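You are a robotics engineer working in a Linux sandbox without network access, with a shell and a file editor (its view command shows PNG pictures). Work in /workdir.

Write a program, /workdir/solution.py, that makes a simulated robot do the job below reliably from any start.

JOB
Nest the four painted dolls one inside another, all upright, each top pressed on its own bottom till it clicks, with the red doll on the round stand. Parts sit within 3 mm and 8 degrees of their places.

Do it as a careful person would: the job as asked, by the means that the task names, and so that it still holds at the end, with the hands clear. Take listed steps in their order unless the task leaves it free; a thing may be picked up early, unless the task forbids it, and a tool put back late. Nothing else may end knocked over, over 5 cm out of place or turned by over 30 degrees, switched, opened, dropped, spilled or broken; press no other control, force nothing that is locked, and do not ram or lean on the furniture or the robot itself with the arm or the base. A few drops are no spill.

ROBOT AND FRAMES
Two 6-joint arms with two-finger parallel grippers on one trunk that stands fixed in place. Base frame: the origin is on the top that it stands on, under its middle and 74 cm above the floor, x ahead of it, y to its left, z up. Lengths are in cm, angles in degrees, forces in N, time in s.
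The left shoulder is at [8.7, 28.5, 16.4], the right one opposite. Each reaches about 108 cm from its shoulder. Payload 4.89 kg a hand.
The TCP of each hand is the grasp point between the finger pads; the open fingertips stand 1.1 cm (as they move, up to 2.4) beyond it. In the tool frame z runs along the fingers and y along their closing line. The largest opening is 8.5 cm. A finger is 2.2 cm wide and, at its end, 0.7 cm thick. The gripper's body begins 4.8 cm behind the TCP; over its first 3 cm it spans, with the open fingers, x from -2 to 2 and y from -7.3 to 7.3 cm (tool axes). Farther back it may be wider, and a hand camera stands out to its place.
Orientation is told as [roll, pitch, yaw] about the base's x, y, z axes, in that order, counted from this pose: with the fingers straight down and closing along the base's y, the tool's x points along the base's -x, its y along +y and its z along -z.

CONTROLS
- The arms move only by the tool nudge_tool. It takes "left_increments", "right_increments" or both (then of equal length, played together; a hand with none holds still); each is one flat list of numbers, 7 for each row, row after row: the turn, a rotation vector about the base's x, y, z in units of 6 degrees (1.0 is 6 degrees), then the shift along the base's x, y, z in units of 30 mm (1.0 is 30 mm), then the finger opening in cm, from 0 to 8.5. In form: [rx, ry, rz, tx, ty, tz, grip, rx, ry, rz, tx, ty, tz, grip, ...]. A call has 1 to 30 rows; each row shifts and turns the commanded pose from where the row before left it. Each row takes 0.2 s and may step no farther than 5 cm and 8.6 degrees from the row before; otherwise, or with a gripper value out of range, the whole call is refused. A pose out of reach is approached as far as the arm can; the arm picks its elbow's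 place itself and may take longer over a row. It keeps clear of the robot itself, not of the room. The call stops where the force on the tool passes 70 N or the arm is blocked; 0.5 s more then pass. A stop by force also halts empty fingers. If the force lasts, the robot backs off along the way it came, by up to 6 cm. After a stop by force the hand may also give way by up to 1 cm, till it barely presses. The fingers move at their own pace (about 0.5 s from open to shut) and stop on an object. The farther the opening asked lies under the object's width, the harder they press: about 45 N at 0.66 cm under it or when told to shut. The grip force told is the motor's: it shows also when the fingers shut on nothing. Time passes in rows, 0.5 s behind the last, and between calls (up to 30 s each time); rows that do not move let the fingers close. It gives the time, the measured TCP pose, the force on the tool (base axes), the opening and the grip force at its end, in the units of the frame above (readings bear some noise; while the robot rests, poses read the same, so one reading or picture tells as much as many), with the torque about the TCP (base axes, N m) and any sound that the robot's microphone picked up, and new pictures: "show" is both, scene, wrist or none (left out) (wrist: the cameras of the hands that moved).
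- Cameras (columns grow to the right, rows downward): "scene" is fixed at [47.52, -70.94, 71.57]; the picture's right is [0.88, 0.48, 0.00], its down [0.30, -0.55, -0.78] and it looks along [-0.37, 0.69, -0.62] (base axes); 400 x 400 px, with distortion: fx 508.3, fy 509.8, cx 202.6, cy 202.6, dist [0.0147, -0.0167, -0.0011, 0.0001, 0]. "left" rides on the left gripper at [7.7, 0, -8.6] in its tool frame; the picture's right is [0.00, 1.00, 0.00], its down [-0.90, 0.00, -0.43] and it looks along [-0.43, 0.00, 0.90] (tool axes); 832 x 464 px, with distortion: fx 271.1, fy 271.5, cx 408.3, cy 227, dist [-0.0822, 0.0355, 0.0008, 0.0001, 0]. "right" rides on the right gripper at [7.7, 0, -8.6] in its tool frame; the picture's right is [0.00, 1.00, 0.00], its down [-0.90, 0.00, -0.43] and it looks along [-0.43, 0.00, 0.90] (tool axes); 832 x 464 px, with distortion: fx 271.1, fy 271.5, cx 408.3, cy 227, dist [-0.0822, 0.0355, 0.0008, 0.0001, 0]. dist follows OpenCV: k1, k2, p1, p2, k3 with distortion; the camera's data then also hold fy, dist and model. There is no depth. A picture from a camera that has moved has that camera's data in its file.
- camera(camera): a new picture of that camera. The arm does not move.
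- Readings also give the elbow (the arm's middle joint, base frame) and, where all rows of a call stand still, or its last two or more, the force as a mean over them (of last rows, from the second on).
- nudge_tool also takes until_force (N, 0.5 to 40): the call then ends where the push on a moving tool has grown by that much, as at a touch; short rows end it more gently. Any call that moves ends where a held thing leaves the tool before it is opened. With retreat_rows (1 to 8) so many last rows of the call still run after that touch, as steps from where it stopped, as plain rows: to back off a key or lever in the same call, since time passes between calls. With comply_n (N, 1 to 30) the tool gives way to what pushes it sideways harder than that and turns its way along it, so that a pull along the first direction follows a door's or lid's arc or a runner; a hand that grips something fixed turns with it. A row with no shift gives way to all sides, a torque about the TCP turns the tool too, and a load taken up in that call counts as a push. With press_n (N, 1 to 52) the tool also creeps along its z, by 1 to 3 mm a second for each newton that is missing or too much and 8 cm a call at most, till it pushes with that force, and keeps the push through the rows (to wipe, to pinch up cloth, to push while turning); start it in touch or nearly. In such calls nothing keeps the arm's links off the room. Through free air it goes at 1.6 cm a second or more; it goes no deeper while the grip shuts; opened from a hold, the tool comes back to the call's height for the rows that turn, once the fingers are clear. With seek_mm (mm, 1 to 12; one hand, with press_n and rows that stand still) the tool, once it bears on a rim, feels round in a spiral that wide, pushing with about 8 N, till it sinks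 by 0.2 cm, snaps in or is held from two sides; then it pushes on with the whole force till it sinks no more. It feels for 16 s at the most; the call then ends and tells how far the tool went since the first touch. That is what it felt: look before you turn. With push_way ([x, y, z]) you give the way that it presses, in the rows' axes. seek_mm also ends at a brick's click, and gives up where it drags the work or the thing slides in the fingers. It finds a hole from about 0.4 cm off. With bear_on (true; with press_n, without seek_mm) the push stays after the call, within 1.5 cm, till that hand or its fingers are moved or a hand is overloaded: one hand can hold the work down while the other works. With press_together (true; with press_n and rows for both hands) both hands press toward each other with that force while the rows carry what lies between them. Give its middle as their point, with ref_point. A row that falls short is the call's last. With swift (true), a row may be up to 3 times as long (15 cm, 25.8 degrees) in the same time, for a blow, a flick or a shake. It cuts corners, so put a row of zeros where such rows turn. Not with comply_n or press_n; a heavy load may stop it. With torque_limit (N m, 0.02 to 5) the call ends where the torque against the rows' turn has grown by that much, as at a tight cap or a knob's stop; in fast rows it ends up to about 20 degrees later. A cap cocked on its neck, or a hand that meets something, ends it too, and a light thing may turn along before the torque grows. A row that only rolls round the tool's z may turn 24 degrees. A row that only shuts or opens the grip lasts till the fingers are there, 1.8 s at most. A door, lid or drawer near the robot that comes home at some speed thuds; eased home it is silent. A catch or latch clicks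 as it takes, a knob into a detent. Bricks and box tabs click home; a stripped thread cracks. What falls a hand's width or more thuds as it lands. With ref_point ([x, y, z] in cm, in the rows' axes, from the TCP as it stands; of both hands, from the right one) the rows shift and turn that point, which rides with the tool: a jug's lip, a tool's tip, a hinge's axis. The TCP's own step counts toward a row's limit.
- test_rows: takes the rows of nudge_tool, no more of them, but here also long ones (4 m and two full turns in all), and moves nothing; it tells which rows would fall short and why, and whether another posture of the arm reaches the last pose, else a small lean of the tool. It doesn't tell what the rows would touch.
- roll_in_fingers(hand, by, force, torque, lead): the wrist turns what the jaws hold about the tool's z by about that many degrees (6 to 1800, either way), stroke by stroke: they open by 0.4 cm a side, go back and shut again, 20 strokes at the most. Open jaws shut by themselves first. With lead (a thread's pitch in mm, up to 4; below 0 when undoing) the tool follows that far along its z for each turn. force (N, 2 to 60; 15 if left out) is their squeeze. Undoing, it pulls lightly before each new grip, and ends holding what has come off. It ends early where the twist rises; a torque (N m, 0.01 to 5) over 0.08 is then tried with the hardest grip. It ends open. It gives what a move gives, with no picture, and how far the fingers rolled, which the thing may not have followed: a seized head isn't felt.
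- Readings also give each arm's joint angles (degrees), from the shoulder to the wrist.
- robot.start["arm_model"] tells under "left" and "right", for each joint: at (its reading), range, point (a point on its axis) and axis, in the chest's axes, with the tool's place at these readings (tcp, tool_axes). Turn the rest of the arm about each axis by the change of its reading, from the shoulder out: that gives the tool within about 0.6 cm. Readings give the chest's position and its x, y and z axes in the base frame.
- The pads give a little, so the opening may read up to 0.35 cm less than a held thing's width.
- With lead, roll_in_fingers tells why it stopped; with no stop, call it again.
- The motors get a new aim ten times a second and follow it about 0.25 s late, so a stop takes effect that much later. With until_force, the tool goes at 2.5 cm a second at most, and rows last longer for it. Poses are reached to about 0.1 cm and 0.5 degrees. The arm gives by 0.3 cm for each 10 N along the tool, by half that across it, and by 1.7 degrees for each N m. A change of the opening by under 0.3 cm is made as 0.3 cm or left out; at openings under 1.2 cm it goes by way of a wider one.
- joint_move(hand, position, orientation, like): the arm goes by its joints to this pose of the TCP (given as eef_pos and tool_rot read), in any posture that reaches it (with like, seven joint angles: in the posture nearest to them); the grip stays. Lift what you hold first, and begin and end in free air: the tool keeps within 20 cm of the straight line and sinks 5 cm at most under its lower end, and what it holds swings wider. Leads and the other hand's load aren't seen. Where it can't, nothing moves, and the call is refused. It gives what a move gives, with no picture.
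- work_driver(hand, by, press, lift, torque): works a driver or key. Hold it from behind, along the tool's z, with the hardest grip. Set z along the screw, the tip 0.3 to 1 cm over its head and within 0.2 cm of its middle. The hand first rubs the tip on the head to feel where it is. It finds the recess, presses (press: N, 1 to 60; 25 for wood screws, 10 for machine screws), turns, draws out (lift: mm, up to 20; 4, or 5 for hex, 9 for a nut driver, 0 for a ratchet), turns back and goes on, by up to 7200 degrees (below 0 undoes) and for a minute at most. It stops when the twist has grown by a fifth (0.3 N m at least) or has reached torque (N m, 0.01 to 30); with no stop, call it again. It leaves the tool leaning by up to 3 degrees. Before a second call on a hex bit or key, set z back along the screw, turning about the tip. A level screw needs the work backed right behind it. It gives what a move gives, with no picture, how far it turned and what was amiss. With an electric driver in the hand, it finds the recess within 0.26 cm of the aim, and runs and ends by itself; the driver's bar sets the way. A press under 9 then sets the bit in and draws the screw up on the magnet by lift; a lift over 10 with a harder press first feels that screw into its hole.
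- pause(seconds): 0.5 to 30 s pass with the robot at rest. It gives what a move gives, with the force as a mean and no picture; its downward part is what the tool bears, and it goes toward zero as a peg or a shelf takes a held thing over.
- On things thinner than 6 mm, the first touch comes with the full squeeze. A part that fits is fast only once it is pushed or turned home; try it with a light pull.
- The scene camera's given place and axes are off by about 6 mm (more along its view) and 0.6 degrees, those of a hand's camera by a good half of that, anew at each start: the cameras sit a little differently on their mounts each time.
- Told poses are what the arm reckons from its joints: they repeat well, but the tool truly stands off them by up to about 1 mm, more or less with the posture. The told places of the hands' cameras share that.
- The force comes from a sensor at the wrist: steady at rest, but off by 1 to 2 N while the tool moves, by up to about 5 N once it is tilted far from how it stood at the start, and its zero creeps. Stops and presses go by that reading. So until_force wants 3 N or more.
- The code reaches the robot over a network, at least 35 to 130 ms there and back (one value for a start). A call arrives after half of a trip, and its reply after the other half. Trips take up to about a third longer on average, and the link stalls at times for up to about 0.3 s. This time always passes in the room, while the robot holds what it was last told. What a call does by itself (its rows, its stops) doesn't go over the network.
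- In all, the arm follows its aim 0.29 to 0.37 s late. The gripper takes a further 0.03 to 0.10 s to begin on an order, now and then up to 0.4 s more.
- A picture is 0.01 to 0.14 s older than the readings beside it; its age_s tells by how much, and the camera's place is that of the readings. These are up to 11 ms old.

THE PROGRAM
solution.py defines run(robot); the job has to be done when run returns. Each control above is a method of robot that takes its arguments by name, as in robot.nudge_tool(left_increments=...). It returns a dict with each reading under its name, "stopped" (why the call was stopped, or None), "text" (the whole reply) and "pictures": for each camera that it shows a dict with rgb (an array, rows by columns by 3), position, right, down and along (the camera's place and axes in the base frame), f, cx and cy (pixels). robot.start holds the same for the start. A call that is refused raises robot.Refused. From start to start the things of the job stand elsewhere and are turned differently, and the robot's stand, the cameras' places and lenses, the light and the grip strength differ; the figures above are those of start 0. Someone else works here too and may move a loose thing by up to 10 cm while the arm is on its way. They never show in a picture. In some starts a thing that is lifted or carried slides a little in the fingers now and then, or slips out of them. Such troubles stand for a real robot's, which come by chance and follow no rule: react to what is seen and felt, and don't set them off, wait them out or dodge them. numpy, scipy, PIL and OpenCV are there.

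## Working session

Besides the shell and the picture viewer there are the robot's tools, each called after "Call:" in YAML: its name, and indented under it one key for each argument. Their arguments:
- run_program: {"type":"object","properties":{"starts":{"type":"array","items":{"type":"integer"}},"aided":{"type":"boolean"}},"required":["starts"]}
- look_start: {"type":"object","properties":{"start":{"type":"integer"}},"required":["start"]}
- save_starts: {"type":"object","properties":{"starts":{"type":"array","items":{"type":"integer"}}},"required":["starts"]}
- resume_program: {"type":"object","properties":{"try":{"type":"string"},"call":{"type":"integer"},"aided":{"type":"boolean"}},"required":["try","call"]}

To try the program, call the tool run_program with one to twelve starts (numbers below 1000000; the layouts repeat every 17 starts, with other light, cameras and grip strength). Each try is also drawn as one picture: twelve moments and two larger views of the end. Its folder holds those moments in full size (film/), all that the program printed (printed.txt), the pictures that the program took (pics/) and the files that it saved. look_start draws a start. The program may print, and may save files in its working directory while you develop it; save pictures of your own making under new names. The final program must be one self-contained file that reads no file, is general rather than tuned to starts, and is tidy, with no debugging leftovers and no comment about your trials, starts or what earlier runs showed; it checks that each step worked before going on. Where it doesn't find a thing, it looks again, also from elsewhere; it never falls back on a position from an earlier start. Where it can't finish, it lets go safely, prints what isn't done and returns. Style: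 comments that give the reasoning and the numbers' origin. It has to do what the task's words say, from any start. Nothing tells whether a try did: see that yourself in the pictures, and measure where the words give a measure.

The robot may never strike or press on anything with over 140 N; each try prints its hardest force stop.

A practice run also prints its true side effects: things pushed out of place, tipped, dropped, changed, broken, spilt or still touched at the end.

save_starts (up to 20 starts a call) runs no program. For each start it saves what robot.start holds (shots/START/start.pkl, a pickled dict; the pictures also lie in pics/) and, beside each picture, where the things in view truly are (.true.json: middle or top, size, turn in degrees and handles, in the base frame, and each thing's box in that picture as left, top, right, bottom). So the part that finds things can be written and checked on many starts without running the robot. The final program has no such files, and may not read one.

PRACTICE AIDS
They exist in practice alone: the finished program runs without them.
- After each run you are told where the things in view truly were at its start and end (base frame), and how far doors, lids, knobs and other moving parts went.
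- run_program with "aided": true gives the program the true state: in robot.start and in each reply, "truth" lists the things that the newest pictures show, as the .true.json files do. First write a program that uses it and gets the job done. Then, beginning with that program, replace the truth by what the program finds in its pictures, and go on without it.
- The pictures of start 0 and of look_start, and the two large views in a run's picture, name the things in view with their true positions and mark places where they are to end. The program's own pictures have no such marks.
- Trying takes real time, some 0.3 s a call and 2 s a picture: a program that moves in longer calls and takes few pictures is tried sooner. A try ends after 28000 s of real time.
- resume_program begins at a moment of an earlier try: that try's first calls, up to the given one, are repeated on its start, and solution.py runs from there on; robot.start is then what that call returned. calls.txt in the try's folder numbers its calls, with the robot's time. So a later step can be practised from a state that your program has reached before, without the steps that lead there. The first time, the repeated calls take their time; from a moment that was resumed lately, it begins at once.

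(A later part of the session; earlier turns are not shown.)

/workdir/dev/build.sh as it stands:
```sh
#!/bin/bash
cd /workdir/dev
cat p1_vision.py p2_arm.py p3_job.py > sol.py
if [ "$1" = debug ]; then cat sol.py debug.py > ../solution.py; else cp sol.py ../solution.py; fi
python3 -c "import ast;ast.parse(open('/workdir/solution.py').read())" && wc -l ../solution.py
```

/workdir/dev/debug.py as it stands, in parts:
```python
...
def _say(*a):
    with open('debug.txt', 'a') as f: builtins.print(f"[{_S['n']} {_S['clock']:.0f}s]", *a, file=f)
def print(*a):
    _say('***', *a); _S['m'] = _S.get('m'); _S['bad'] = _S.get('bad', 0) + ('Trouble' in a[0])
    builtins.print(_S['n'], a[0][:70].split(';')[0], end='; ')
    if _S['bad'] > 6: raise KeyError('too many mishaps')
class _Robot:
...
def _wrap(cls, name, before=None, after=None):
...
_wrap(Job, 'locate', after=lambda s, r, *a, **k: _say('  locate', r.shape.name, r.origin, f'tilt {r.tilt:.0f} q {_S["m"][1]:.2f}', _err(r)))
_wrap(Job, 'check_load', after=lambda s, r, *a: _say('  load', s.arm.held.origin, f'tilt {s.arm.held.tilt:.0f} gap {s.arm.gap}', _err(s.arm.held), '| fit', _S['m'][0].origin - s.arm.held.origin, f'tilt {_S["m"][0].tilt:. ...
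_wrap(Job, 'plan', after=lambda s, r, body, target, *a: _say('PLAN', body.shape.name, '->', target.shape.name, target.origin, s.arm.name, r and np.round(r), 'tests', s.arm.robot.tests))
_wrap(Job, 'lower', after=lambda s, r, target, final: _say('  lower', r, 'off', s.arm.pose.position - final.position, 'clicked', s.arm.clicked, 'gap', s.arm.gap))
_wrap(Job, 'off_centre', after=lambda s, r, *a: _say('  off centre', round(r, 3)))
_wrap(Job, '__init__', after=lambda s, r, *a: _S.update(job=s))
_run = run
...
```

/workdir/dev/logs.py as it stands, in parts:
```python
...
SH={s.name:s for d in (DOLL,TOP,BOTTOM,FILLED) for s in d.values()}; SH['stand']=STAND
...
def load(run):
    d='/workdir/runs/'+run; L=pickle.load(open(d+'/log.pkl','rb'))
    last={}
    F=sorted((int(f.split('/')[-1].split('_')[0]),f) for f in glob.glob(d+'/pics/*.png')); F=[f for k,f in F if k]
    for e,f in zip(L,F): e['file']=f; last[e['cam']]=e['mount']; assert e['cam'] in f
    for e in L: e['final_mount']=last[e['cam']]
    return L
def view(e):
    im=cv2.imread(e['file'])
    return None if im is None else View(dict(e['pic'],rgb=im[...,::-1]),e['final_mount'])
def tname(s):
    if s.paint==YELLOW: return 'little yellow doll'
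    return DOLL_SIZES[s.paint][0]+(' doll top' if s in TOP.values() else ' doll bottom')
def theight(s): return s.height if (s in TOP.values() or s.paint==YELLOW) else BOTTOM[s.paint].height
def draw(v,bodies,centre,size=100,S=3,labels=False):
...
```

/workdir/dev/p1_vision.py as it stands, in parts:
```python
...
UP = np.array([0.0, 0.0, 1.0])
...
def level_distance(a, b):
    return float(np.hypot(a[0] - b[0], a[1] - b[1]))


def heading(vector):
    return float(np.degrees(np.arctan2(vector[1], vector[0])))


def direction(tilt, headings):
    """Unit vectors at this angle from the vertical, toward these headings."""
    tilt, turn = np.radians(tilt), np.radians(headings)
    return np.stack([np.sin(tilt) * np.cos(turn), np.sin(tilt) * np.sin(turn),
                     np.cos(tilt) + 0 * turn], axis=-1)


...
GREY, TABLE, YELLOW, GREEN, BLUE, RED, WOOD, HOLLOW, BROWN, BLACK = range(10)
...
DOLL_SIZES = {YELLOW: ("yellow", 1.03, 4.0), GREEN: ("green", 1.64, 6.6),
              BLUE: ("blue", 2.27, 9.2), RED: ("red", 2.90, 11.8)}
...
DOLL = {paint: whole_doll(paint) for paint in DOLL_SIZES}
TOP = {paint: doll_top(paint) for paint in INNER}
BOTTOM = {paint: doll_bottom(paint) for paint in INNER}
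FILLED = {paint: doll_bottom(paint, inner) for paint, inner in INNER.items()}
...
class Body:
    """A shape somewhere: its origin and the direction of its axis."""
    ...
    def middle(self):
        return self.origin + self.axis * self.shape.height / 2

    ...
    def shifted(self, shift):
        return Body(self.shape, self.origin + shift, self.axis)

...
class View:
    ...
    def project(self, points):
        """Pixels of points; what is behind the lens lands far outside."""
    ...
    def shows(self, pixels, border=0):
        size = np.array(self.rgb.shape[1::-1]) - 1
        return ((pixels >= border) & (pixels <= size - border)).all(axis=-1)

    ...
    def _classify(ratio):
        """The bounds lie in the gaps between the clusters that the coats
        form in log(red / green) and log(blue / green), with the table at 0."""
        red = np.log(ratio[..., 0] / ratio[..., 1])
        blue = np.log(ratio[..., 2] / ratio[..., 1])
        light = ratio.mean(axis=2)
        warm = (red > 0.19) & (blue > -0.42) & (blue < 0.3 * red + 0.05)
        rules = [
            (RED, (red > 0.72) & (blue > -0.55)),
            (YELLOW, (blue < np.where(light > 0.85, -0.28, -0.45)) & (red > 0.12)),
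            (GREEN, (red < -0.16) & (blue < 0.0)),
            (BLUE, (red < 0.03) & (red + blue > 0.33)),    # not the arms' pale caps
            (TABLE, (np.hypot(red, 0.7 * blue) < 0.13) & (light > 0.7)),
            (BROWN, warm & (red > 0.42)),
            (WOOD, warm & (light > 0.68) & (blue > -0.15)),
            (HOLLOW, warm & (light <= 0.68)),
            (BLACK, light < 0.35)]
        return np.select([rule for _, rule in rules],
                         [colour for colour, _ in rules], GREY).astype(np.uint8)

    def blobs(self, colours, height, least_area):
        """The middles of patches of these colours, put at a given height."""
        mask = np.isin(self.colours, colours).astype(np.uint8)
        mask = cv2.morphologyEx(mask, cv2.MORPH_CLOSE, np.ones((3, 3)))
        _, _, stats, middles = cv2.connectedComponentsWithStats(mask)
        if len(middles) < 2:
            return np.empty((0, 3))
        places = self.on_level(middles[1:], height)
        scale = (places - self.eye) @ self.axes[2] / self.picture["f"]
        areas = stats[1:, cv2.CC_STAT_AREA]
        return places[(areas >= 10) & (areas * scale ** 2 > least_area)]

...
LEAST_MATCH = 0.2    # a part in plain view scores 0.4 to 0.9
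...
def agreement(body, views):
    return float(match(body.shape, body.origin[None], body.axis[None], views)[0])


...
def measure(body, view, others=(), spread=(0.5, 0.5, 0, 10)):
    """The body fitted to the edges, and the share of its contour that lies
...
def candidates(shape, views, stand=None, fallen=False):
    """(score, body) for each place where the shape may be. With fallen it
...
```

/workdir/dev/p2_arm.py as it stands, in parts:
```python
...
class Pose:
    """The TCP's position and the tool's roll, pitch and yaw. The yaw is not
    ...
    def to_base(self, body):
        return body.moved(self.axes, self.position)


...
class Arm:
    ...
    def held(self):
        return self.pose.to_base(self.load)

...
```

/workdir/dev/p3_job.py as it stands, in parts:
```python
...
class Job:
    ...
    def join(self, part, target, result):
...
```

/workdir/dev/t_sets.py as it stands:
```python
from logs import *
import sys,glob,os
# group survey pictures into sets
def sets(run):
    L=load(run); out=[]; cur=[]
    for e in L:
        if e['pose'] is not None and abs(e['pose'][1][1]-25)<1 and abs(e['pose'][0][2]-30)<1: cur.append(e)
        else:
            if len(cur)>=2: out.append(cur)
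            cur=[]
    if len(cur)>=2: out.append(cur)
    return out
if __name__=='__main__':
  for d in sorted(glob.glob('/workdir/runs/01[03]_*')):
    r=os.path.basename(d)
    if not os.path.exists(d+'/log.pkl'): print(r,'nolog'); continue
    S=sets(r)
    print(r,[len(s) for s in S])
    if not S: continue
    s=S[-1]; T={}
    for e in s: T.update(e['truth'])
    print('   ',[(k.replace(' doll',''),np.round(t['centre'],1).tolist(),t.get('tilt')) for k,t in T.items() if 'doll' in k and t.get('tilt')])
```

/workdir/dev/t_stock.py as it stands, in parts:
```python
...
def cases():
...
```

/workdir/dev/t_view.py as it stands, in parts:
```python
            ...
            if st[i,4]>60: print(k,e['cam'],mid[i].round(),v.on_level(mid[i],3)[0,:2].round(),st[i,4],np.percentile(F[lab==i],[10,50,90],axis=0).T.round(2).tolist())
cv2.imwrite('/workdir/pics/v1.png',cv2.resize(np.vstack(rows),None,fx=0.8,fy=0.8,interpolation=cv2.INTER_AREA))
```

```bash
                                arm.pose.angles[2], others, 0.0)
            if yaw is not None:
                above, start, end = way_to_push(body, way, yaw)
                arm.travel(above, self.bodies())
                arm.set_fingers(0.0)
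                if not arm.feel(start):
                    arm.feel(end, SLOW)
                arm.move(arm.pose.at_height(above.position[2]))
                arm.set_fingers(WIDEST)
                self.locate(self.search_near(body, view := self.look()), view)
                return
        raise Mishap(f"no arm reaches the {body.shape.name}")

    def join(self, part, target, result):
        reached = self.carry(part, self.parts[target])
        if reached:
            del self.parts[target]
            self.steps_done += 1
            self.locate(Body(result, reached.origin), self.look())
            return
        # Whichever lies farther from the open middle is brought there.
        self.stage(max((part, target), key=lambda shape: (
            shape not in self.staged, level_distance(self.parts[shape].origin, HUB))))

    def stage(self, shape):
        if not self.bring_forward(shape):
            raise Mishap(f"no arm reaches the {shape.name}")

    def press_home(self, top, filled, doll):
        """A top that has slipped onto its bottom has yet to be pressed."""
        yaw = next((yaw for _ in self.each_arm()
                    if (yaw := self.plan_grip(self.parts[doll], 0)) is not None), None)
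        if yaw is None:
            raise Mishap(f"no arm reaches the {top.name}")
        arm = self.arm
        self.grasp(doll, 0, yaw)
        body, final, weight = arm.held, arm.pose, arm.lift
        self.press(final, weight)
        self.ease_off(final, weight)
        if not arm.clicked:
            self.parts[filled] = Body(filled, body.origin)
            arm.load = final.to_tool(seated(top, self.parts[filled]))
            raise Mishap(f"the {top.name} sits askew")
        self.release()
        self.locate(body, self.look())

    def put_on_stand(self, doll):
        """Lifting the doll by its head also shows that its top is fast."""
        stand = self.carry(doll, self.stand)
        if not stand:
            return self.stage(doll)
        view = self.look()
        body = self.locate(seated(doll, stand), view)
        # Both are measured in one picture, so the camera's errors cancel.
        stand, _ = measure(stand, view, [body])
        self.centred = body.tilt < 45 and level_distance(body.origin, stand.origin) < OFF_CENTRE

    def next_step(self):
        for arm in self.arms:
            self.tops_home = min(self.tops_home + arm.clicked, self.steps_done // 2)
            arm.clicked = False
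        fallen = [body for body in self.parts.values() if body.tilt > 45]
        if fallen:
            self.stand_up(fallen[0])
        elif self.tops_home < self.steps_done // 2:
            self.press_home(*STEPS[2 * self.tops_home + 1])
        elif self.steps_done < len(STEPS):
            self.join(*STEPS[self.steps_done])
        else:
            self.put_on_stand(DOLL[RED])

    def work(self):
        """Works until the job is done or makes no more headway."""
        calibrated, surveyed, best, rounds = [], False, 0, 0
        while not self.centred and rounds < PATIENCE:
            rounds += 1
            try:
                for arm in self.arms:
                    if arm not in calibrated:
                        self.calibrate(arm)
                        calibrated.append(arm)
                if not surveyed:
                    self.survey()
                    surveyed = True
                self.next_step()
            except Moved:
                print("A part has moved; planning anew.")
            except Mishap as mishap:
                print(f"Trouble: {mishap}; looking the table over.")
                self.free_hand()
                self.arm.wait(3.0)      # a dropped part may still be rolling
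                surveyed = False
                self.setbacks += 1
            if self.steps_done > best:
                best, rounds, self.setbacks = self.steps_done, 0, 0

    def left_to_do(self):
        tasks = [f"put the {part.name} {'on' if part in TOP.values() else 'into'} "
                 f"the {BOTTOM[target.paint].name}" for part, target, _ in STEPS[self.steps_done:]]
        return tasks + ([] if self.centred else ["centre the red doll on the stand"])


def run(robot):
    job = Job(robot)
    job.work()
    for arm in job.arms:
        with suppress(Mishap):
            job.park(arm)
    tasks = job.left_to_do()
    print(f"Not done: {'; '.join(tasks)}." if tasks else "The dolls are nested and on the stand.")
E
cd /workdir/dev; ./build.sh debug; python3 --version
cat > t_score.py <<'E'
from t_stock import *
import multiprocessing as mp, sol
def truth_shapes(T):
    g=lambda n:T[n]['centre']
    steps=0
    for a,b in (('little yellow doll','green doll bottom'),('green doll top','green doll bottom'),('green doll bottom','blue doll bottom'),('blue doll top','blue doll bottom'),('blue doll bottom','red doll bottom'),('red doll top','red doll bottom')):
        if level_distance(g(a),g(b))<1 or (steps in(1,3) and T[b]['tilt']>20 and T[a]['tilt']>20 and level_distance(g(a),g(b))<6): steps+=1
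        else: break
    return steps,{s:T[tname(s)] for s in shapes_after(steps)}
def one(i):
    c=C[i]; V=[view(e) for e in c['E']]; steps,TS=truth_shapes(c['T']); t0=time.process_time()
    out=f"{c['run']} {c['n']} stage {steps}:"
    opts=range(7)[max(0,steps-2):steps+2]
    EN={s:candidates(s,V,c['stand'],True) for s in {s for k in opts for s in shapes_after(k)}}
    t1=time.process_time()-t0
    for s in sorted(EN,key=lambda s:(s.paint,s.name)):
        en=EN[s]
        def istrue(b): 
            t=TS.get(s)
            return t is not None and level_distance(b.origin+b.axis*theight(s)/2,t['centre'])<0.8 and abs(b.tilt-t['tilt'])<20
        tr=max([x for x,b in en if istrue(b)],default=-9); fa=max([(x,b) for x,b in en if not istrue(b)],default=(-9,None),key=lambda x:x[0])
        nm=''.join(w[0] for w in s.name.split()[:3])
        if s in TS:
            out+=f" {nm}={tr:.2f}"+('L' if TS[s]['tilt']>20 else '')
            if fa[0]>tr-0.15 or (s.paint==YELLOW and fa[0]>0.1): out+=f"[!{fa[0]:.2f}@{fa[1].middle[:2].round().astype(int).tolist()} t{fa[1].tilt:.0f}]" if fa[1] else '[none]'
        elif fa[0]>0.25: out+=f" ({nm} {fa[0]:.2f}@{fa[1].middle[:2].round().astype(int).tolist()} t{fa[1].tilt:.0f})"
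    W=[]
    for k in opts:
        sh=shapes_after(k); f=assign([e for s in sh for e in EN[s]])
        W.append(round(sum(f[s][0]-LEAST_MATCH if s in f else -0.6 for s in sh),2))
    return out+f" | W {dict(zip(opts,W))} {t1:.0f}s {time.process_time()-t0-t1:.0f}s"
C=cases()
if len(sys.argv)>1: C=[c for c in C if c['n']>100]
if __name__=='__main__':
    with mp.Pool() as p:
        for o in p.imap(one,range(len(C))): print(o,flush=True)
E
export OMP_NUM_THREADS=1; time python3 t_score.py late
```

```text
1644 ../solution.py
Python 3.13.15
010_start1 232 stage 3: (bb 0.42@[24, -18] t85) bbw=0.39 bt=0.86 rb=0.60 rt=0.56 | W {1: 0.23, 2: 0.83, 3: 1.61, 4: 0.16} 12s 0s
010_start10 166 stage 1: (yd 0.37@[42, 2] t0) (gb 0.38@[51, 25] t85) gbw=0.41[!0.26@[51, 25] t90] gt=0.57L[!0.49@[51, 25] t0] bb=0.51[!0.40@[40, -22] t85] bt=0.84 rb=0.52 rt=0.70 | W {0: 2.38, 1: 2.35, 2: 1.82} 14s 0s
010_start3 149 stage 0: yd=0.50L[!0.31@[33, -12] t0] gb=0.39[!0.31@[32, 17] t85] gt=0.51 bb=0.57 bt=0.76 rb=0.48 rt=0.59 | W {0: 2.4, 1: 1.31} 12s 0s
010_start4 306 stage 4: (bb 0.38@[33, 38] t85) bd=0.72 (bt 0.47@[32, 38] t103) rb=0.56[!0.42@[36, 26] t85] rt=0.79 | W {2: 0.02, 3: 0.62, 4: 1.47, 5: -0.01} 9s 0s
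010_start4 553 stage 4: (bb 0.35@[46, 20] t85) bd=0.55 (bt 0.41@[47, 20] t103) rb=0.57 rt=0.67 | W {2: -0.15, 3: 0.45, 4: 1.2, 5: -0.13} 8s 0s
010_start4 1075 stage 4: (bb 0.34@[46, 18] t85) bd=0.55 (bt 0.34@[46, 18] t103) rb=0.60 rt=0.79 | W {2: -0.07, 3: 0.53, 4: 1.33, 5: -0.01} 8s 0s
010_start5 522 stage 0: yd=0.84[!0.32@[25, -21] t93] gb=0.41 gt=0.52 bb=0.54 bt=0.75 rb=0.57 rt=0.64 | W {0: 2.87, 1: 1.42} 10s 0s
010_start6 151 stage 0: yd=0.85[!0.33@[25, 18] t93] gb=0.50 gt=0.73 bb=0.59 bt=0.71 rb=0.57 rt=0.54[!0.39@[20, 35] t103] | W {0: 3.09, 1: 1.54} 12s 0s
010_start6 247 stage 0: yd=0.90L[!0.64@[26, 9] t0] gb=0.47 gt=0.63 bb=0.56 bt=0.70 rb=0.57 rt=0.55 | W {0: 2.98, 1: 1.41} 13s 0s
010_start7 275 stage 1: (yd 0.42@[15, -7] t0) (gb 0.57@[8, -28] t85) gbw=0.54[!0.40@[8, -29] t90] (gd 0.47@[9, -28] t0) gt=0.90 bb=0.63 bt=0.88 rb=0.56 rt=0.62 | W {0: 2.87, 1: 2.93, 2: 2.16} 11s 0s
013_start10 331 stage 0: yd=0.78[!0.24@[27, 0] t93] gb=0.56 (gbw 0.27@[-12, 44] t0) gt=0.67 bb=0.44L[!0.44@[41, -21] t85] bt=0.84 rb=0.52 rt=0.60 | W {0: 3.0, 1: 2.13} 13s 0s
013_start4 346 stage 0: yd=0.53L[!0.32@[44, -12] t0] gb=0.50 gt=0.71 bb=0.61 bt=0.71 rb=0.60 rt=0.78 | W {0: 3.04, 1: 1.81} 13s 0s
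013_start6 397 stage 0: yd=0.82[!0.50@[5, 11] t93] gb=0.47 gt=0.63 bb=0.54L bt=0.69 rb=0.57 rt=0.59 | W {0: 2.91, 1: 1.43} 10s 0s
real	1m20.800s
user	2m29.638s
sys	0m0.255s
```

```bash
cd /workdir/dev; cat > t_false.py <<'E'
from t_stock import *
import multiprocessing as mp, sol
def one(i):
    c=C[i]; V=[view(e) for e in c['E']]; out=[]
    for s in (DOLL[YELLOW],BOTTOM[GREEN],FILLED[GREEN],TOP[GREEN],BOTTOM[BLUE],BOTTOM[RED]):
        seen=[]
        for x,b in sorted(candidates(s,V,c['stand'],True),key=lambda e:-e[0]):
            near=min(((level_distance(b.middle,t['centre']),k) for k,t in c['T'].items() if 'doll' in k))
            if x>0.17 and (near[0]>3 or DOLL_SIZES[s.paint][0] not in near[1]) and all(level_distance(b.middle,p)>2 for p in seen):
                seen.append(b.middle)
                v=max(V,key=lambda v:agreement(b,[v]))
                t=np.hstack([draw(v,[b],b.middle,50,2),draw(v,[],b.middle,50,2,True)])
                cv2.putText(t,f"{''.join(w[0] for w in s.name.split()[:3])} {x:.2f} {b.middle[:2].round().astype(int).tolist()} t{b.tilt:.0f}",(2,10),0,0.4,(255,255,255)); out.append(t)
    # tab colours
    F=[]
    for v in V:
        sm=(cv2.GaussianBlur(v.rgb,(0,0),0.7)+4)/v.table_colour
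        p=v.project(c['stand'].origin+direction(90,np.arange(0,360,2))[:,None]*np.array([6.0,6.5,7.0])[:,None]).reshape(-1,2); p=np.rint(p[v.shows(p)]).astype(int)
        k=np.isin(v.colours[p[:,1],p[:,0]],[YELLOW]); q=sm[p[k,1],p[k,0]]
        F.append(np.column_stack([np.log(q[:,0]/q[:,1]),np.log(q[:,2]/q[:,1]),q.mean(1)]))
    F=np.vstack(F)
    return out,(np.percentile(F,[10,50,90],axis=0).T.round(2).tolist() if len(F) else None,len(F))
C=cases(); C=list({c['run'][4:]:c for c in C}.values())
if __name__=='__main__':
    T=[]
    with mp.Pool() as p:
        for o,f in p.imap(one,range(len(C))): T+=o; print(f)
    while len(T)%6: T.append(T[0]*0)
    cv2.imwrite('/workdir/pics/v1.png',np.vstack([np.hstack(T[i:i+6]) for i in range(0,len(T),6)]))
E
export OMP_NUM_THREADS=1; time python3 t_false.py; python3 -c "
import pickle,numpy as np
S=pickle.load(open('/tmp/col.pkl','rb'))
X=np.vstack([S[2,'up'],S[2,'lying']])
for lo in np.arange(-1.1,-0.2,0.1):
    m=(X[:,1]>lo)&(X[:,1]<lo+0.1); print(round(lo,1),m.sum(),np.percentile(X[m,0],[3,50,97]).round(2))
"
```

```text
([[0.3, 0.33, 0.36], [-0.47, -0.38, -0.3], [0.59, 0.89, 0.99]], 36)
([[0.29, 0.33, 0.35], [-0.48, -0.39, -0.32], [0.57, 0.9, 1.0]], 49)
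([[0.27, 0.34, 0.36], [-0.49, -0.4, -0.31], [0.56, 0.93, 1.06]], 53)
([[0.29, 0.33, 0.36], [-0.5, -0.44, -0.32], [0.55, 0.9, 1.04]], 48)
([[0.29, 0.33, 0.36], [-0.52, -0.46, -0.36], [0.65, 0.87, 1.0]], 63)
([[0.29, 0.33, 0.37], [-0.51, -0.46, -0.32], [0.65, 0.76, 0.96]], 54)
([[0.29, 0.33, 0.37], [-0.54, -0.46, -0.35], [0.51, 0.86, 0.93]], 91)
([[0.31, 0.34, 0.37], [-0.53, -0.48, -0.4], [0.53, 0.74, 0.87]], 69)
([[0.29, 0.32, 0.35], [-0.51, -0.45, -0.33], [0.63, 0.86, 0.97]], 65)
([[0.3, 0.33, 0.37], [-0.52, -0.46, -0.32], [0.61, 0.87, 1.0]], 67)
([[0.31, 0.34, 0.36], [-0.53, -0.46, -0.34], [0.54, 0.92, 0.99]], 55)
-1.1 122 [0.29 0.31 0.33]
-1.0 489 [0.28 0.31 0.33]
-0.9 823 [0.27 0.3  0.33]
-0.8 804 [0.25 0.29 0.32]
-0.7 781 [0.22 0.27 0.32]
-0.6 667 [0.21 0.25 0.31]
-0.5 453 [0.19 0.24 0.3 ]
-0.4 318 [0.13 0.21 0.3 ]
-0.3 174 [0.11 0.2  0.29]
real	1m6.256s
user	2m4.508s
sys	0m0.226s
```

View /workdir/pics/v1.png

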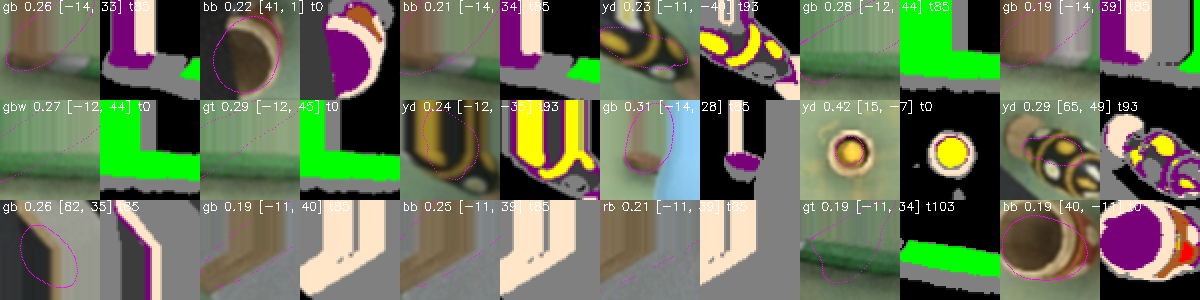

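```bash
cd /workdir/dev; python3 - <<'E'
s=open('p1_vision.py').read()
def rep(a,b):
    global s
    assert s.count(a)==1,(a,s.count(a))
    s=s.replace(a,b)
rep('''            (YELLOW, (blue < np.where(light > 0.85, -0.28, -0.45)) & (red > 0.12)),
''','''            (YELLOW, (blue < np.where(light > 0.85, -0.28, -0.45))
             & (red > 0.12) & (red < 0.2 - 0.2 * blue)),    # not the stand's brass
''')
rep('''        """The middles of patches of these colours, put at a given height."""''','''        """The middles of patches of these colours, put at a given height.
        What the picture's border cuts off could be anything."""''')
rep('''        areas = stats[1:, cv2.CC_STAT_AREA]
        return places[(areas >= 10) & (areas * scale ** 2 > least_area)]''','''        corners, sizes, areas = stats[1:, :2], stats[1:, 2:4], stats[1:, 4]
        whole = self.shows(corners, 2) & self.shows(corners + sizes, 2)
        return places[whole & (areas >= 10) & (areas * scale ** 2 > least_area)]''')
open('p1_vision.py','w').write(s)
E
./build.sh debug; export OMP_NUM_THREADS=1; time python3 t_score.py late
cat > t_load.py <<'E'
from logs import *
import os
for r in ['009_start16','009_start2','013_start3','013_start4','013_start6','013_start10','010_start1','010_start4']:
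    L=load(r); k=0
    for e in L:
        if not e['load']: continue
        k+=1
        if k>22: break
        v=view(e); P=Pose(*e['pose']); sh=SH[e['load'][0]]; held=P.to_base(Body(sh,*e['load'][1:]))
        t=e['truth'].get(tname(sh))
        if t is None: continue
        others=[Body(SH[n],o,a) for n,o,a in e['parts'] if n!='stand']
        err=held.origin+held.axis*theight(sh)/2-t['centre']
        _,share=measure(held,v,others,(0,0,0.02,0))
        slid,ss=max((measure(held.shifted(-UP*d),v,others,(0,0,0.5,0)) for d in (0,0.35,0.7)),key=lambda f:f[1])
        ag=agreement(held,[v])
        flag='ADOPT' if ss>max(share+0.2,0.5) else 'ALARM' if share<0.3 and ag<LEAST_MATCH else ''
        if flag or np.abs(err).max()>0.2 or share<0.45: print(r,e['n'],sh.name,'err',err,f'tilt {held.tilt:.0f}/{t["tilt"]} share {share:.2f} ag {ag:.2f} slid {slid.origin[2]-held.origin[2]:.2f} {ss:.2f}',flag)
    print(r,k)
E
python3 t_load.py
```

```text
1647 ../solution.py
010_start1 232 stage 3: (bb 0.42@[24, -18] t85) bbw=0.39 bt=0.86 rb=0.60 rt=0.56 | W {1: -0.38, 2: 0.22, 3: 1.61, 4: 0.16} 10s 0s
010_start10 166 stage 1: (yd 0.25@[42, 2] t0) (gb 0.38@[51, 25] t85) gbw=0.34[!0.26@[51, 25] t90] gt=0.57L[!0.49@[51, 25] t0] bb=0.51[!0.40@[40, -22] t85] bt=0.84 rb=0.52 rt=0.70 | W {0: 1.59, 1: 2.28, 2: 1.8} 12s 0s
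010_start3 149 stage 0: yd=0.49L[!0.29@[33, -12] t0] gb=0.39[!0.31@[32, 17] t85] gt=0.51 bb=0.57 bt=0.76 rb=0.47 rt=0.60 | W {0: 2.4, 1: 1.32} 10s 0s
010_start4 306 stage 4: (bb 0.38@[33, 38] t85) bd=0.72 (bt 0.47@[32, 38] t103) rb=0.56[!0.42@[36, 26] t85] rt=0.79 | W {2: 0.02, 3: 0.62, 4: 1.47, 5: -0.01} 7s 0s
010_start4 553 stage 4: (bb 0.35@[46, 20] t85) bd=0.55 (bt 0.41@[47, 20] t103) rb=0.57 rt=0.68 | W {2: -0.15, 3: 0.45, 4: 1.2, 5: -0.12} 6s 0s
010_start4 1075 stage 4: (bb 0.34@[46, 18] t85) bd=0.55 (bt 0.34@[46, 18] t103) rb=0.60 rt=0.79 | W {2: -0.07, 3: 0.53, 4: 1.33, 5: -0.01} 6s 0s
010_start5 522 stage 0: yd=0.84[!0.32@[25, -21] t93] gb=0.41 gt=0.52 bb=0.54 bt=0.75 rb=0.57 rt=0.64 | W {0: 2.87, 1: 1.42} 7s 0s
010_start6 151 stage 0: yd=0.83[!0.29@[26, 18] t93] gb=0.50 gt=0.73 bb=0.59 bt=0.71 rb=0.57 rt=0.54 | W {0: 3.07, 1: 1.54} 9s 0s
010_start6 247 stage 0: yd=0.90L[!0.63@[26, 9] t0] gb=0.46 gt=0.63 bb=0.56 bt=0.70 rb=0.57 rt=0.55 | W {0: 2.97, 1: 1.42} 10s 0s
010_start7 275 stage 1: (yd 0.26@[15, -7] t0) (gb 0.57@[8, -28] t85) gbw=0.42[!0.40@[8, -29] t90] (gd 0.47@[9, -28] t0) gt=0.90 bb=0.63 bt=0.88 rb=0.56 rt=0.62 | W {0: 2.05, 1: 2.81, 2: 2.16} 8s 0s
013_start10 331 stage 0: yd=0.74[!0.21@[27, 0] t93] gb=0.56 gt=0.67 bb=0.44L[!0.44@[41, -21] t85] bt=0.84 rb=0.52 rt=0.60 | W {0: 2.96, 1: 1.46} 10s 0s
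013_start4 346 stage 0: yd=0.51L[!0.31@[44, -12] t0] gb=0.50 gt=0.71 bb=0.61 bt=0.71 rb=0.59 rt=0.78 | W {0: 3.02, 1: 1.8} 10s 0s
013_start6 397 stage 0: yd=0.78[!0.46@[5, 11] t93] gb=0.48 gt=0.63 bb=0.54L bt=0.69 rb=0.57 rt=0.59 | W {0: 2.88, 1: 1.42} 8s 0s
009_start16 206 green doll err [ 0.06  0.08 -0.34] tilt 0/1 share 0.85 ag 0.55 slid 0.08 0.84 
009_start16 245 blue top err [-0.24  0.05 -0.05] tilt 0/0 share 0.81 ag 0.78 slid 0.13 0.81 
009_start16 20
009_start2 241 blue top err [-0.22  0.02 -0.05] tilt 0/0 share 0.74 ag 0.54 slid 0.10 0.74 
009_start2 22
013_start3 23
013_start4 23
013_start6 23
013_start10 322 green bottom err [-0.11 -0.02  0.41] tilt 0/0 share 0.55 ag 0.36 slid -0.37 0.54 
013_start10 21
010_start1 120 yellow doll err [ 0.17 -0.04 -0.28] tilt 0/1 share 0.92 ag 0.52 slid 0.06 0.92 
010_start1 123 yellow doll err [ 0.13  0.02 -0.28] tilt 0/1 share 0.89 ag 0.49 slid 0.00 0.89 
010_start1 23
010_start4 124 yellow doll err [ 0.15 -0.05 -0.28] tilt 0/1 share 0.70 ag 0.68 slid 0.04 0.70 
010_start4 455 blue doll err [-0.14 -0.15  0.4 ] tilt 0/3 share 0.88 ag 0.83 slid 0.05 0.88 
010_start4 465 blue doll err [-0.09 -0.12  0.44] tilt 0/3 share 0.87 ag 0.82 slid 0.01 0.88 
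010_start4 479 blue doll err [-0.1  -0.09  0.42] tilt 0/3 share 0.83 ag 0.79 slid -0.09 0.83 
010_start4 489 blue doll err [-0.08 -0.07  0.48] tilt 0/2 share 0.82 ag 0.81 slid -0.08 0.82 
010_start4 501 blue doll err [-0.09 -0.09  0.43] tilt 0/2 share 0.86 ag 0.79 slid -0.11 0.86 
010_start4 516 blue doll err [-0.1  -0.06  0.45] tilt 0/1 share 0.85 ag 0.79 slid -0.16 0.85 
010_start4 23
real	1m3.436s
user	1m59.264s
sys	0m0.184s
```

```bash
cd /workdir/dev; sed -i 's/(red < 0.2 - 0.2 \* blue))/(red < 0.22 - 0.2 * blue))/' p1_vision.py; python3 - <<'E'
s=open('debug.py').read()
s=s.replace("if _S['bad'] > 6:","if _S['bad'] > 11:")
s=s.replace("_wrap(Job, 'off_centre', after=lambda s, r, *a: _say('  off centre', round(r, 3)))\n",
"""_wrap(Job, 'put_on_stand', after=lambda s, r, doll: _say('  centred', s.centred, 'seen off', s.parts[doll].origin - _S['m'][0].origin, 'stand', _S['m'][0].origin, s.stand.origin, 'true', _S['truth'].get('red doll bottom', {}).get('centre')))
for _n in ('stand_up', 'push_clear', 'press_home', 'free_hand', 'stage'):
    _wrap(Job, _n, before=lambda s, *a, _n=_n: _say('STEP', _n, [(x.shape.name, x.middle.round(1).tolist(), round(x.tilt), round(heading(x.axis))) if isinstance(x, Body) else x.name for x in a]))
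_wrap(Job, 'ease_off', before=lambda s, final, weight: _say('  push', round(s.arm.lift - weight, 1)))
""")
s=s.replace("""'| fit', _S['m'][0].origin - s.arm.held.origin, f'tilt {_S["m"][0].tilt:.0f} q {_S["m"][1]:.2f}'))""","""))""")
s=s.replace("""builtins.print(_S['n'], a[0][:70].split(';')[0], end='; ')""","""builtins.print(_S['n'], a[0].replace('Trouble: the ', '').replace(' out of the fingers', '')[:60].split(';')[0], end='; ')""")
open('debug.py','w').write(s)
E
./build.sh debug
grep -n "wrap(" debug.py | cut -c1-90
```

```text
1650 ../solution.py
45:def _wrap(cls, name, before=None, after=None):
59:_wrap(Job, 'calibrate', after=lambda s, r, arm: _say('calibrated', arm.name, arm.mount[
60:_wrap(Job, 'take_stock', after=lambda s, r, views, *a: _say('stock', s.steps_done, 'mis
61:_wrap(Job, 'locate', after=lambda s, r, *a, **k: _say('  locate', r.shape.name, r.origi
62:_wrap(Job, 'check_load', after=lambda s, r, *a: _say('  load', s.arm.held.origin, f'til
63:_wrap(Job, 'plan', after=lambda s, r, body, target, *a: _say('PLAN', body.shape.name, '
64:_wrap(Job, 'lower', after=lambda s, r, target, final: _say('  lower', r, 'off', s.arm.p
65:_wrap(Job, 'put_on_stand', after=lambda s, r, doll: _say('  centred', s.centred, 'seen 
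67:    _wrap(Job, _n, before=lambda s, *a, _n=_n: _say('STEP', _n, [(x.shape.name, x.middl
68:_wrap(Job, 'ease_off', before=lambda s, final, weight: _say('  push', round(s.arm.lift 
69:_wrap(Job, '__init__', after=lambda s, r, *a: _S.update(job=s))
```

Call:
run_program:
  starts: [1,3]
  aided: true

```text
start 1: the program ran to its end; ended at 364 s after 354 calls; force stops 0; side effects: none; picture: runs/014_start1/film.png
truly, at the start (base frame, cm): red doll bottom middle [40.8, 0.6, 2.7], turned 121.0 degrees; blue doll bottom middle [22.7, 13.3, 2.2], turned 142.0 degrees; green doll bottom middle [38.0, -26.5, 1.6], turned 85.0 degrees; little yellow doll middle [45.0, -11.6, 2.0], turned -88.0 degrees; green doll top middle [28.9, 28.5, 1.9], turned 100.0 degrees; blue doll top middle [24.1, -18.9, 2.7], turned 10.0 degrees; red doll top middle [34.2, 20.9, 3.4], turned -33.0 degrees
truly, at the end (base frame, cm): red doll bottom middle [30.5, 4.9, 4.3], turned 118.0 degrees; red doll top middle [30.5, 4.9, 10.0], turned -38.0 degrees
354 The dolls are nested and on the stand.;

start 3: the program ran to its end; ended at 433 s after 420 calls; force stops 0; side effects: none; picture: runs/014_start3/film.png
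truly, at the start (base frame, cm): red doll bottom middle [28.2, 25.4, 2.7], turned 23.0 degrees; blue doll bottom middle [22.2, -9.9, 2.2], turned 64.0 degrees; green doll bottom middle [22.1, -22.9, 1.6], turned 37.0 degrees; little yellow doll middle [22.5, 18.2, 2.0], turned -18.0 degrees; green doll top middle [31.9, 17.4, 1.9], turned 10.0 degrees; blue doll top middle [25.1, -1.7, 2.7], turned 36.0 degrees; red doll top middle [45.9, 16.3, 3.4], turned 41.0 degrees; paint pot middle [38.9, 74.2, 2.6], turned 45.0 degrees; paint brush middle [28.3, 65.1, 0.6], turned 120.0 degrees
truly, at the end (base frame, cm): red doll bottom middle [32.2, 10.3, 4.3], turned 6.0 degrees; red doll top middle [32.2, 10.3, 10.0], turned 32.0 degrees; paint pot middle [38.9, 74.2, 2.6], turned 45.0 degrees; paint brush middle [28.3, 65.1, 0.6], turned 120.0 degrees
352 red doll slipped; 420 The dolls are nested and on the stand.;
```

```bash
cd /workdir/runs; cut -c1-190 014_start1/debug.txt | tail -62; echo; cut -c1-190 014_start3/debug.txt | tail -26
```

```text
[156 166s]   load [ 44.94 -29.76   5.97] tilt 0 gap 2.39 err [-0.07 -0.06 -0.02] ttilt 0
[156 166s]   locate green bottom with a doll in it [ 38.01 -26.58   0.  ] tilt 0 q 1.00 err [ 0.01 -0.08  0.04] ttilt 0
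[159 168s]   locate green bottom with a doll in it [ 37.93 -26.56   0.  ] tilt 0 q 0.59 err [-0.07 -0.06  0.04] ttilt 0
[163 174s]   heard snap stopped stopped in row 6 (left hand): the force on the tool changed by as much as was asked; the commanded pose now li [38.04, -26.59, 6.72] [-0.4, 0.0, 0.3]
[163 174s]   push 0.2
[163 174s]   lower True off [-0.02 -0.04  0.03] clicked True gap 2.39
[167 177s]   locate green doll [ 37.97 -26.59   0.  ] tilt 0 q 0.75 err [-0.03  0.01  0.04] ttilt 0
[169 177s] PLAN green doll -> blue bottom [22.65 13.27  0.  ] left [  0. -25.   0.] tests 37
[174 180s]   locate green doll [ 37.96 -26.6    0.  ] tilt 0 q 0.79 err [-0.04  0.    0.04] ttilt 0
[178 186s]   locate green doll [ 37.98 -26.59   0.  ] tilt 0 q 0.84 err [-0.02  0.01  0.04] ttilt 0
[183 190s]   locate green doll [ 37.97 -26.6    0.  ] tilt 0 q 0.67 err [-0.03 -0.    0.04] ttilt 0
[191 199s]   load [29.56  9.89  5.94] tilt 0 gap 2.39 err [-0.03 -0.02 -0.02] ttilt 0
[191 199s]   locate blue bottom [22.75 13.2   0.  ] tilt 0 q 0.97 err [ 0.05 -0.1  -0.02] ttilt 0
[194 202s]   locate blue bottom [22.66 13.24  0.  ] tilt 0 q 0.75 err [-0.04 -0.06 -0.02] ttilt 0
[198 209s]   push 1.6
[198 209s]   lower True off [ 0.07 -0.04  0.  ] clicked False gap 2.39
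[202 212s]   locate blue bottom with a doll in it [22.63 13.26  0.  ] tilt 0 q 0.84 err [-0.07 -0.04 -0.02] ttilt 0
[204 212s] PLAN blue top -> blue bottom with a doll in it [22.63 13.26  0.  ] left [  0. -31.   0.] tests 42
[210 218s]   locate blue top [ 24.09 -18.93   0.  ] tilt 0 q 0.89 err [-0.01 -0.03 -0.03] ttilt 0
[214 224s]   locate blue top [ 24.05 -18.9    0.  ] tilt 0 q 0.74 err [-0.05  0.   -0.03] ttilt 0
[221 230s]   locate blue top [ 24.08 -18.9    0.  ] tilt 0 q 0.71 err [-0.02  0.   -0.03] ttilt 0
[229 238s]   load [29.55  9.86  8.48] tilt 0 gap 3.28 err [ 0.05 -0.05 -0.05] ttilt 0
[229 238s]   locate blue bottom with a doll in it [22.72 13.21  0.  ] tilt 0 q 0.92 err [ 0.02 -0.09 -0.02] ttilt 0
[232 241s]   locate blue bottom with a doll in it [22.65 13.26  0.  ] tilt 0 q 0.78 err [-0.05 -0.04 -0.02] ttilt 0
[235 246s]   heard snap stopped stopped in row 6 (left hand): the force on the tool changed by as much as was asked; the commanded pose now li [22.62, 13.26, 8.39] [0.2, -0.2, 0.3]
[235 246s]   push 0.5
[235 246s]   lower True off [-0.05  0.01  0.04] clicked True gap 3.28
[239 249s]   locate blue doll [22.61 13.29  0.  ] tilt 0 q 0.86 err [-0.09 -0.01 -0.02] ttilt 0
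[241 249s] PLAN blue doll -> red bottom [40.64  0.51  0.  ] left [  0. -26.   0.] tests 47
[246 252s]   locate blue doll [22.6  13.29  0.  ] tilt 0 q 0.87 err [-0.1  -0.01 -0.02] ttilt 0
[250 258s]   locate blue doll [22.63 13.25  0.  ] tilt 0 q 0.86 err [-0.07 -0.05 -0.02] ttilt 0
[255 262s]   locate blue doll [22.58 13.22  0.  ] tilt 0 q 0.76 err [-0.02  0.02 -0.02] ttilt 0
[263 270s]   load [47.56 -2.8   6.92] tilt 0 gap 3.28 err [-0.04 -0.    0.  ] ttilt 0
[263 270s]   locate red bottom [40.83  0.51  0.  ] tilt 0 q 0.71 err [ 0.03 -0.09  0.03] ttilt 0
[266 273s]   locate red bottom [40.78  0.53  0.  ] tilt 0 q 0.87 err [-0.02 -0.07  0.03] ttilt 0
[271 282s]   push 1.4
[271 282s]   lower True off [ 0.08 -0.03 -0.01] clicked False gap 3.28
[275 286s]   locate red bottom with a doll in it [40.79  0.55  0.  ] tilt 0 q 0.82 err [-0.01 -0.05  0.03] ttilt 0
[277 286s] PLAN red top -> red bottom with a doll in it [40.79  0.55  0.  ] left [  0. -24.   0.] tests 52
[283 291s]   locate red top [34.19 20.88  0.  ] tilt 0 q 0.91 err [-0.01 -0.02  0.02] ttilt 0
[287 297s]   locate red top [34.18 20.9   0.  ] tilt 0 q 0.92 err [-0.02  0.    0.02] ttilt 0
[292 301s]   locate red top [34.14 20.94  0.  ] tilt 0 q 0.80 err [-0.06  0.04  0.02] ttilt 0
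[300 309s]   load [47.73 -2.8  11.1 ] tilt 0 gap 4.16 err [-0.08  0.    0.02] ttilt 0
[300 309s]   locate red bottom with a doll in it [40.84  0.48  0.  ] tilt 0 q 0.88 err [ 0.04 -0.12  0.03] ttilt 0
[303 312s]   locate red bottom with a doll in it [40.77  0.54  0.  ] tilt 0 q 0.91 err [-0.03 -0.06  0.03] ttilt 0
[308 320s]   heard snap stopped None [40.94, 0.49, 9.97] [-1.9, 1.4, 8.1]
[308 320s]   push 8.2
[310 322s]   lower True off [-0.08 -0.02  0.02] clicked True gap 4.16
[314 326s]   locate red doll [40.83  0.47  0.  ] tilt 0 q 0.94 err [ 0.03 -0.03  0.03] ttilt 0
[316 326s] PLAN red doll -> stand [30.48  4.99  0.  ] left [  0. -26.   0.] tests 57
[321 329s]   locate red doll [40.82  0.46  0.  ] tilt 0 q 0.94 err [ 0.02 -0.04  0.03] ttilt 0
[325 335s]   locate red doll [40.85  0.48  0.  ] tilt 0 q 0.95 err [ 0.05 -0.02  0.03] ttilt 0
[332 341s]   locate red doll [40.86  0.44  0.  ] tilt 0 q 0.89 err [-0.04 -0.06  0.03] ttilt 0
[340 346s]   load [37.27  1.31  3.48] tilt 0 gap 4.16 err [-0.04  0.01  0.01] ttilt 0
[340 346s]   locate stand [30.54  4.95  0.  ] tilt 0 q 1.00 
[345 353s]   push 2.5
[346 354s]   lower True off [-0.01 -0.07  0.05] clicked False gap 4.16
[350 357s]   locate red doll [30.47  4.85  1.6 ] tilt 0 q 0.96 err [-0.03 -0.05  0.03] ttilt 0
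[350 357s]   centred True seen off [ 0.02 -0.13  1.6 ] stand [30.45  4.98  0.  ] [30.48  4.99  0.  ] true [30.5, 4.9, 4.3]
[354 364s] *** The dolls are nested and on the stand.
[354 364s] wall 398
[354 364s] end; cpu 9 pictures 55

[322 325s]   locate red bottom with a doll in it [28.22 25.49  0.  ] tilt 0 q 0.82 err [0.02 0.09 0.03] ttilt 0
[325 331s]   heard snap stopped stopped in row 6 (left hand): the force on the tool changed by as much as was asked; the commanded pose now li [28.25, 25.49, 9.97] [0.0, 0.2, -1.4]
[325 331s]   push -0.8
[325 331s]   lower True off [-0.    0.02  0.  ] clicked True gap 4.19
[329 334s]   locate red doll [28.21 25.47  0.  ] tilt 0 q 0.94 err [0.01 0.07 0.03] ttilt 0
[331 334s] PLAN red doll -> stand [32.14 10.25  0.  ] left [  0. -18.   0.] tests 72
[336 338s]   locate red doll [28.2  25.47  0.  ] tilt 0 q 0.91 err [-0.    0.07  0.03] ttilt 0
[340 344s]   locate red doll [28.2  25.47  0.  ] tilt 0 q 0.94 err [-0.    0.07  0.03] ttilt 0
[347 351s]   locate red doll [28.19 25.51  0.  ] tilt 0 q 0.93 err [-0.01  0.11  0.03] ttilt 0
[352 355s]   heard None stopped stopped in row 8 (left hand): the held thing left the tool; the commanded pose is now the measured one [35.98, 12.72, 13.89] [0.7, 0.2, -0.6]
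[352 355s] *** Trouble: the red doll slipped out of the fingers; looking the table over.
[352 355s] STEP free_hand []
[380 387s] stock 6 missing [] [('red doll', [33.1, 18.6, 5.9], 0, 0.58)]
[382 387s] PLAN red doll -> stand [32.14 10.25  0.  ] right [0. 4. 0.] tests 82
[388 396s]   locate red doll [33.01 18.65  0.  ] tilt 0 q 0.97 err [ 0.01 -0.05  0.03] ttilt 0
[392 402s]   locate red doll [32.99 18.61  0.  ] tilt 0 q 0.90 err [-0.01 -0.09  0.03] ttilt 0
[399 409s]   locate red doll [33.01 18.55  0.  ] tilt 0 q 0.87 err [ 0.01 -0.05  0.03] ttilt 0
[407 416s]   load [39.85 10.26  3.49] tilt 0 gap 4.19 err [-0.04 -0.05  0.02] ttilt 0
[407 416s]   locate stand [32.17 10.24  0.  ] tilt 0 q 0.99 
[412 422s]   push 2.0
[412 422s]   lower True off [ 0.   -0.    0.01] clicked False gap 4.19
[416 426s]   locate red doll [32.19 10.28  1.6 ] tilt 0 q 0.96 err [-0.01 -0.02  0.03] ttilt 0
[416 426s]   centred True seen off [0.08 0.02 1.6 ] stand [32.12 10.26  0.  ] [32.14 10.25  0.  ] true [32.2, 10.3, 4.3]
[420 433s] *** The dolls are nested and on the stand.
[420 433s] wall 472
[420 433s] end; cpu 12 pictures 62
```

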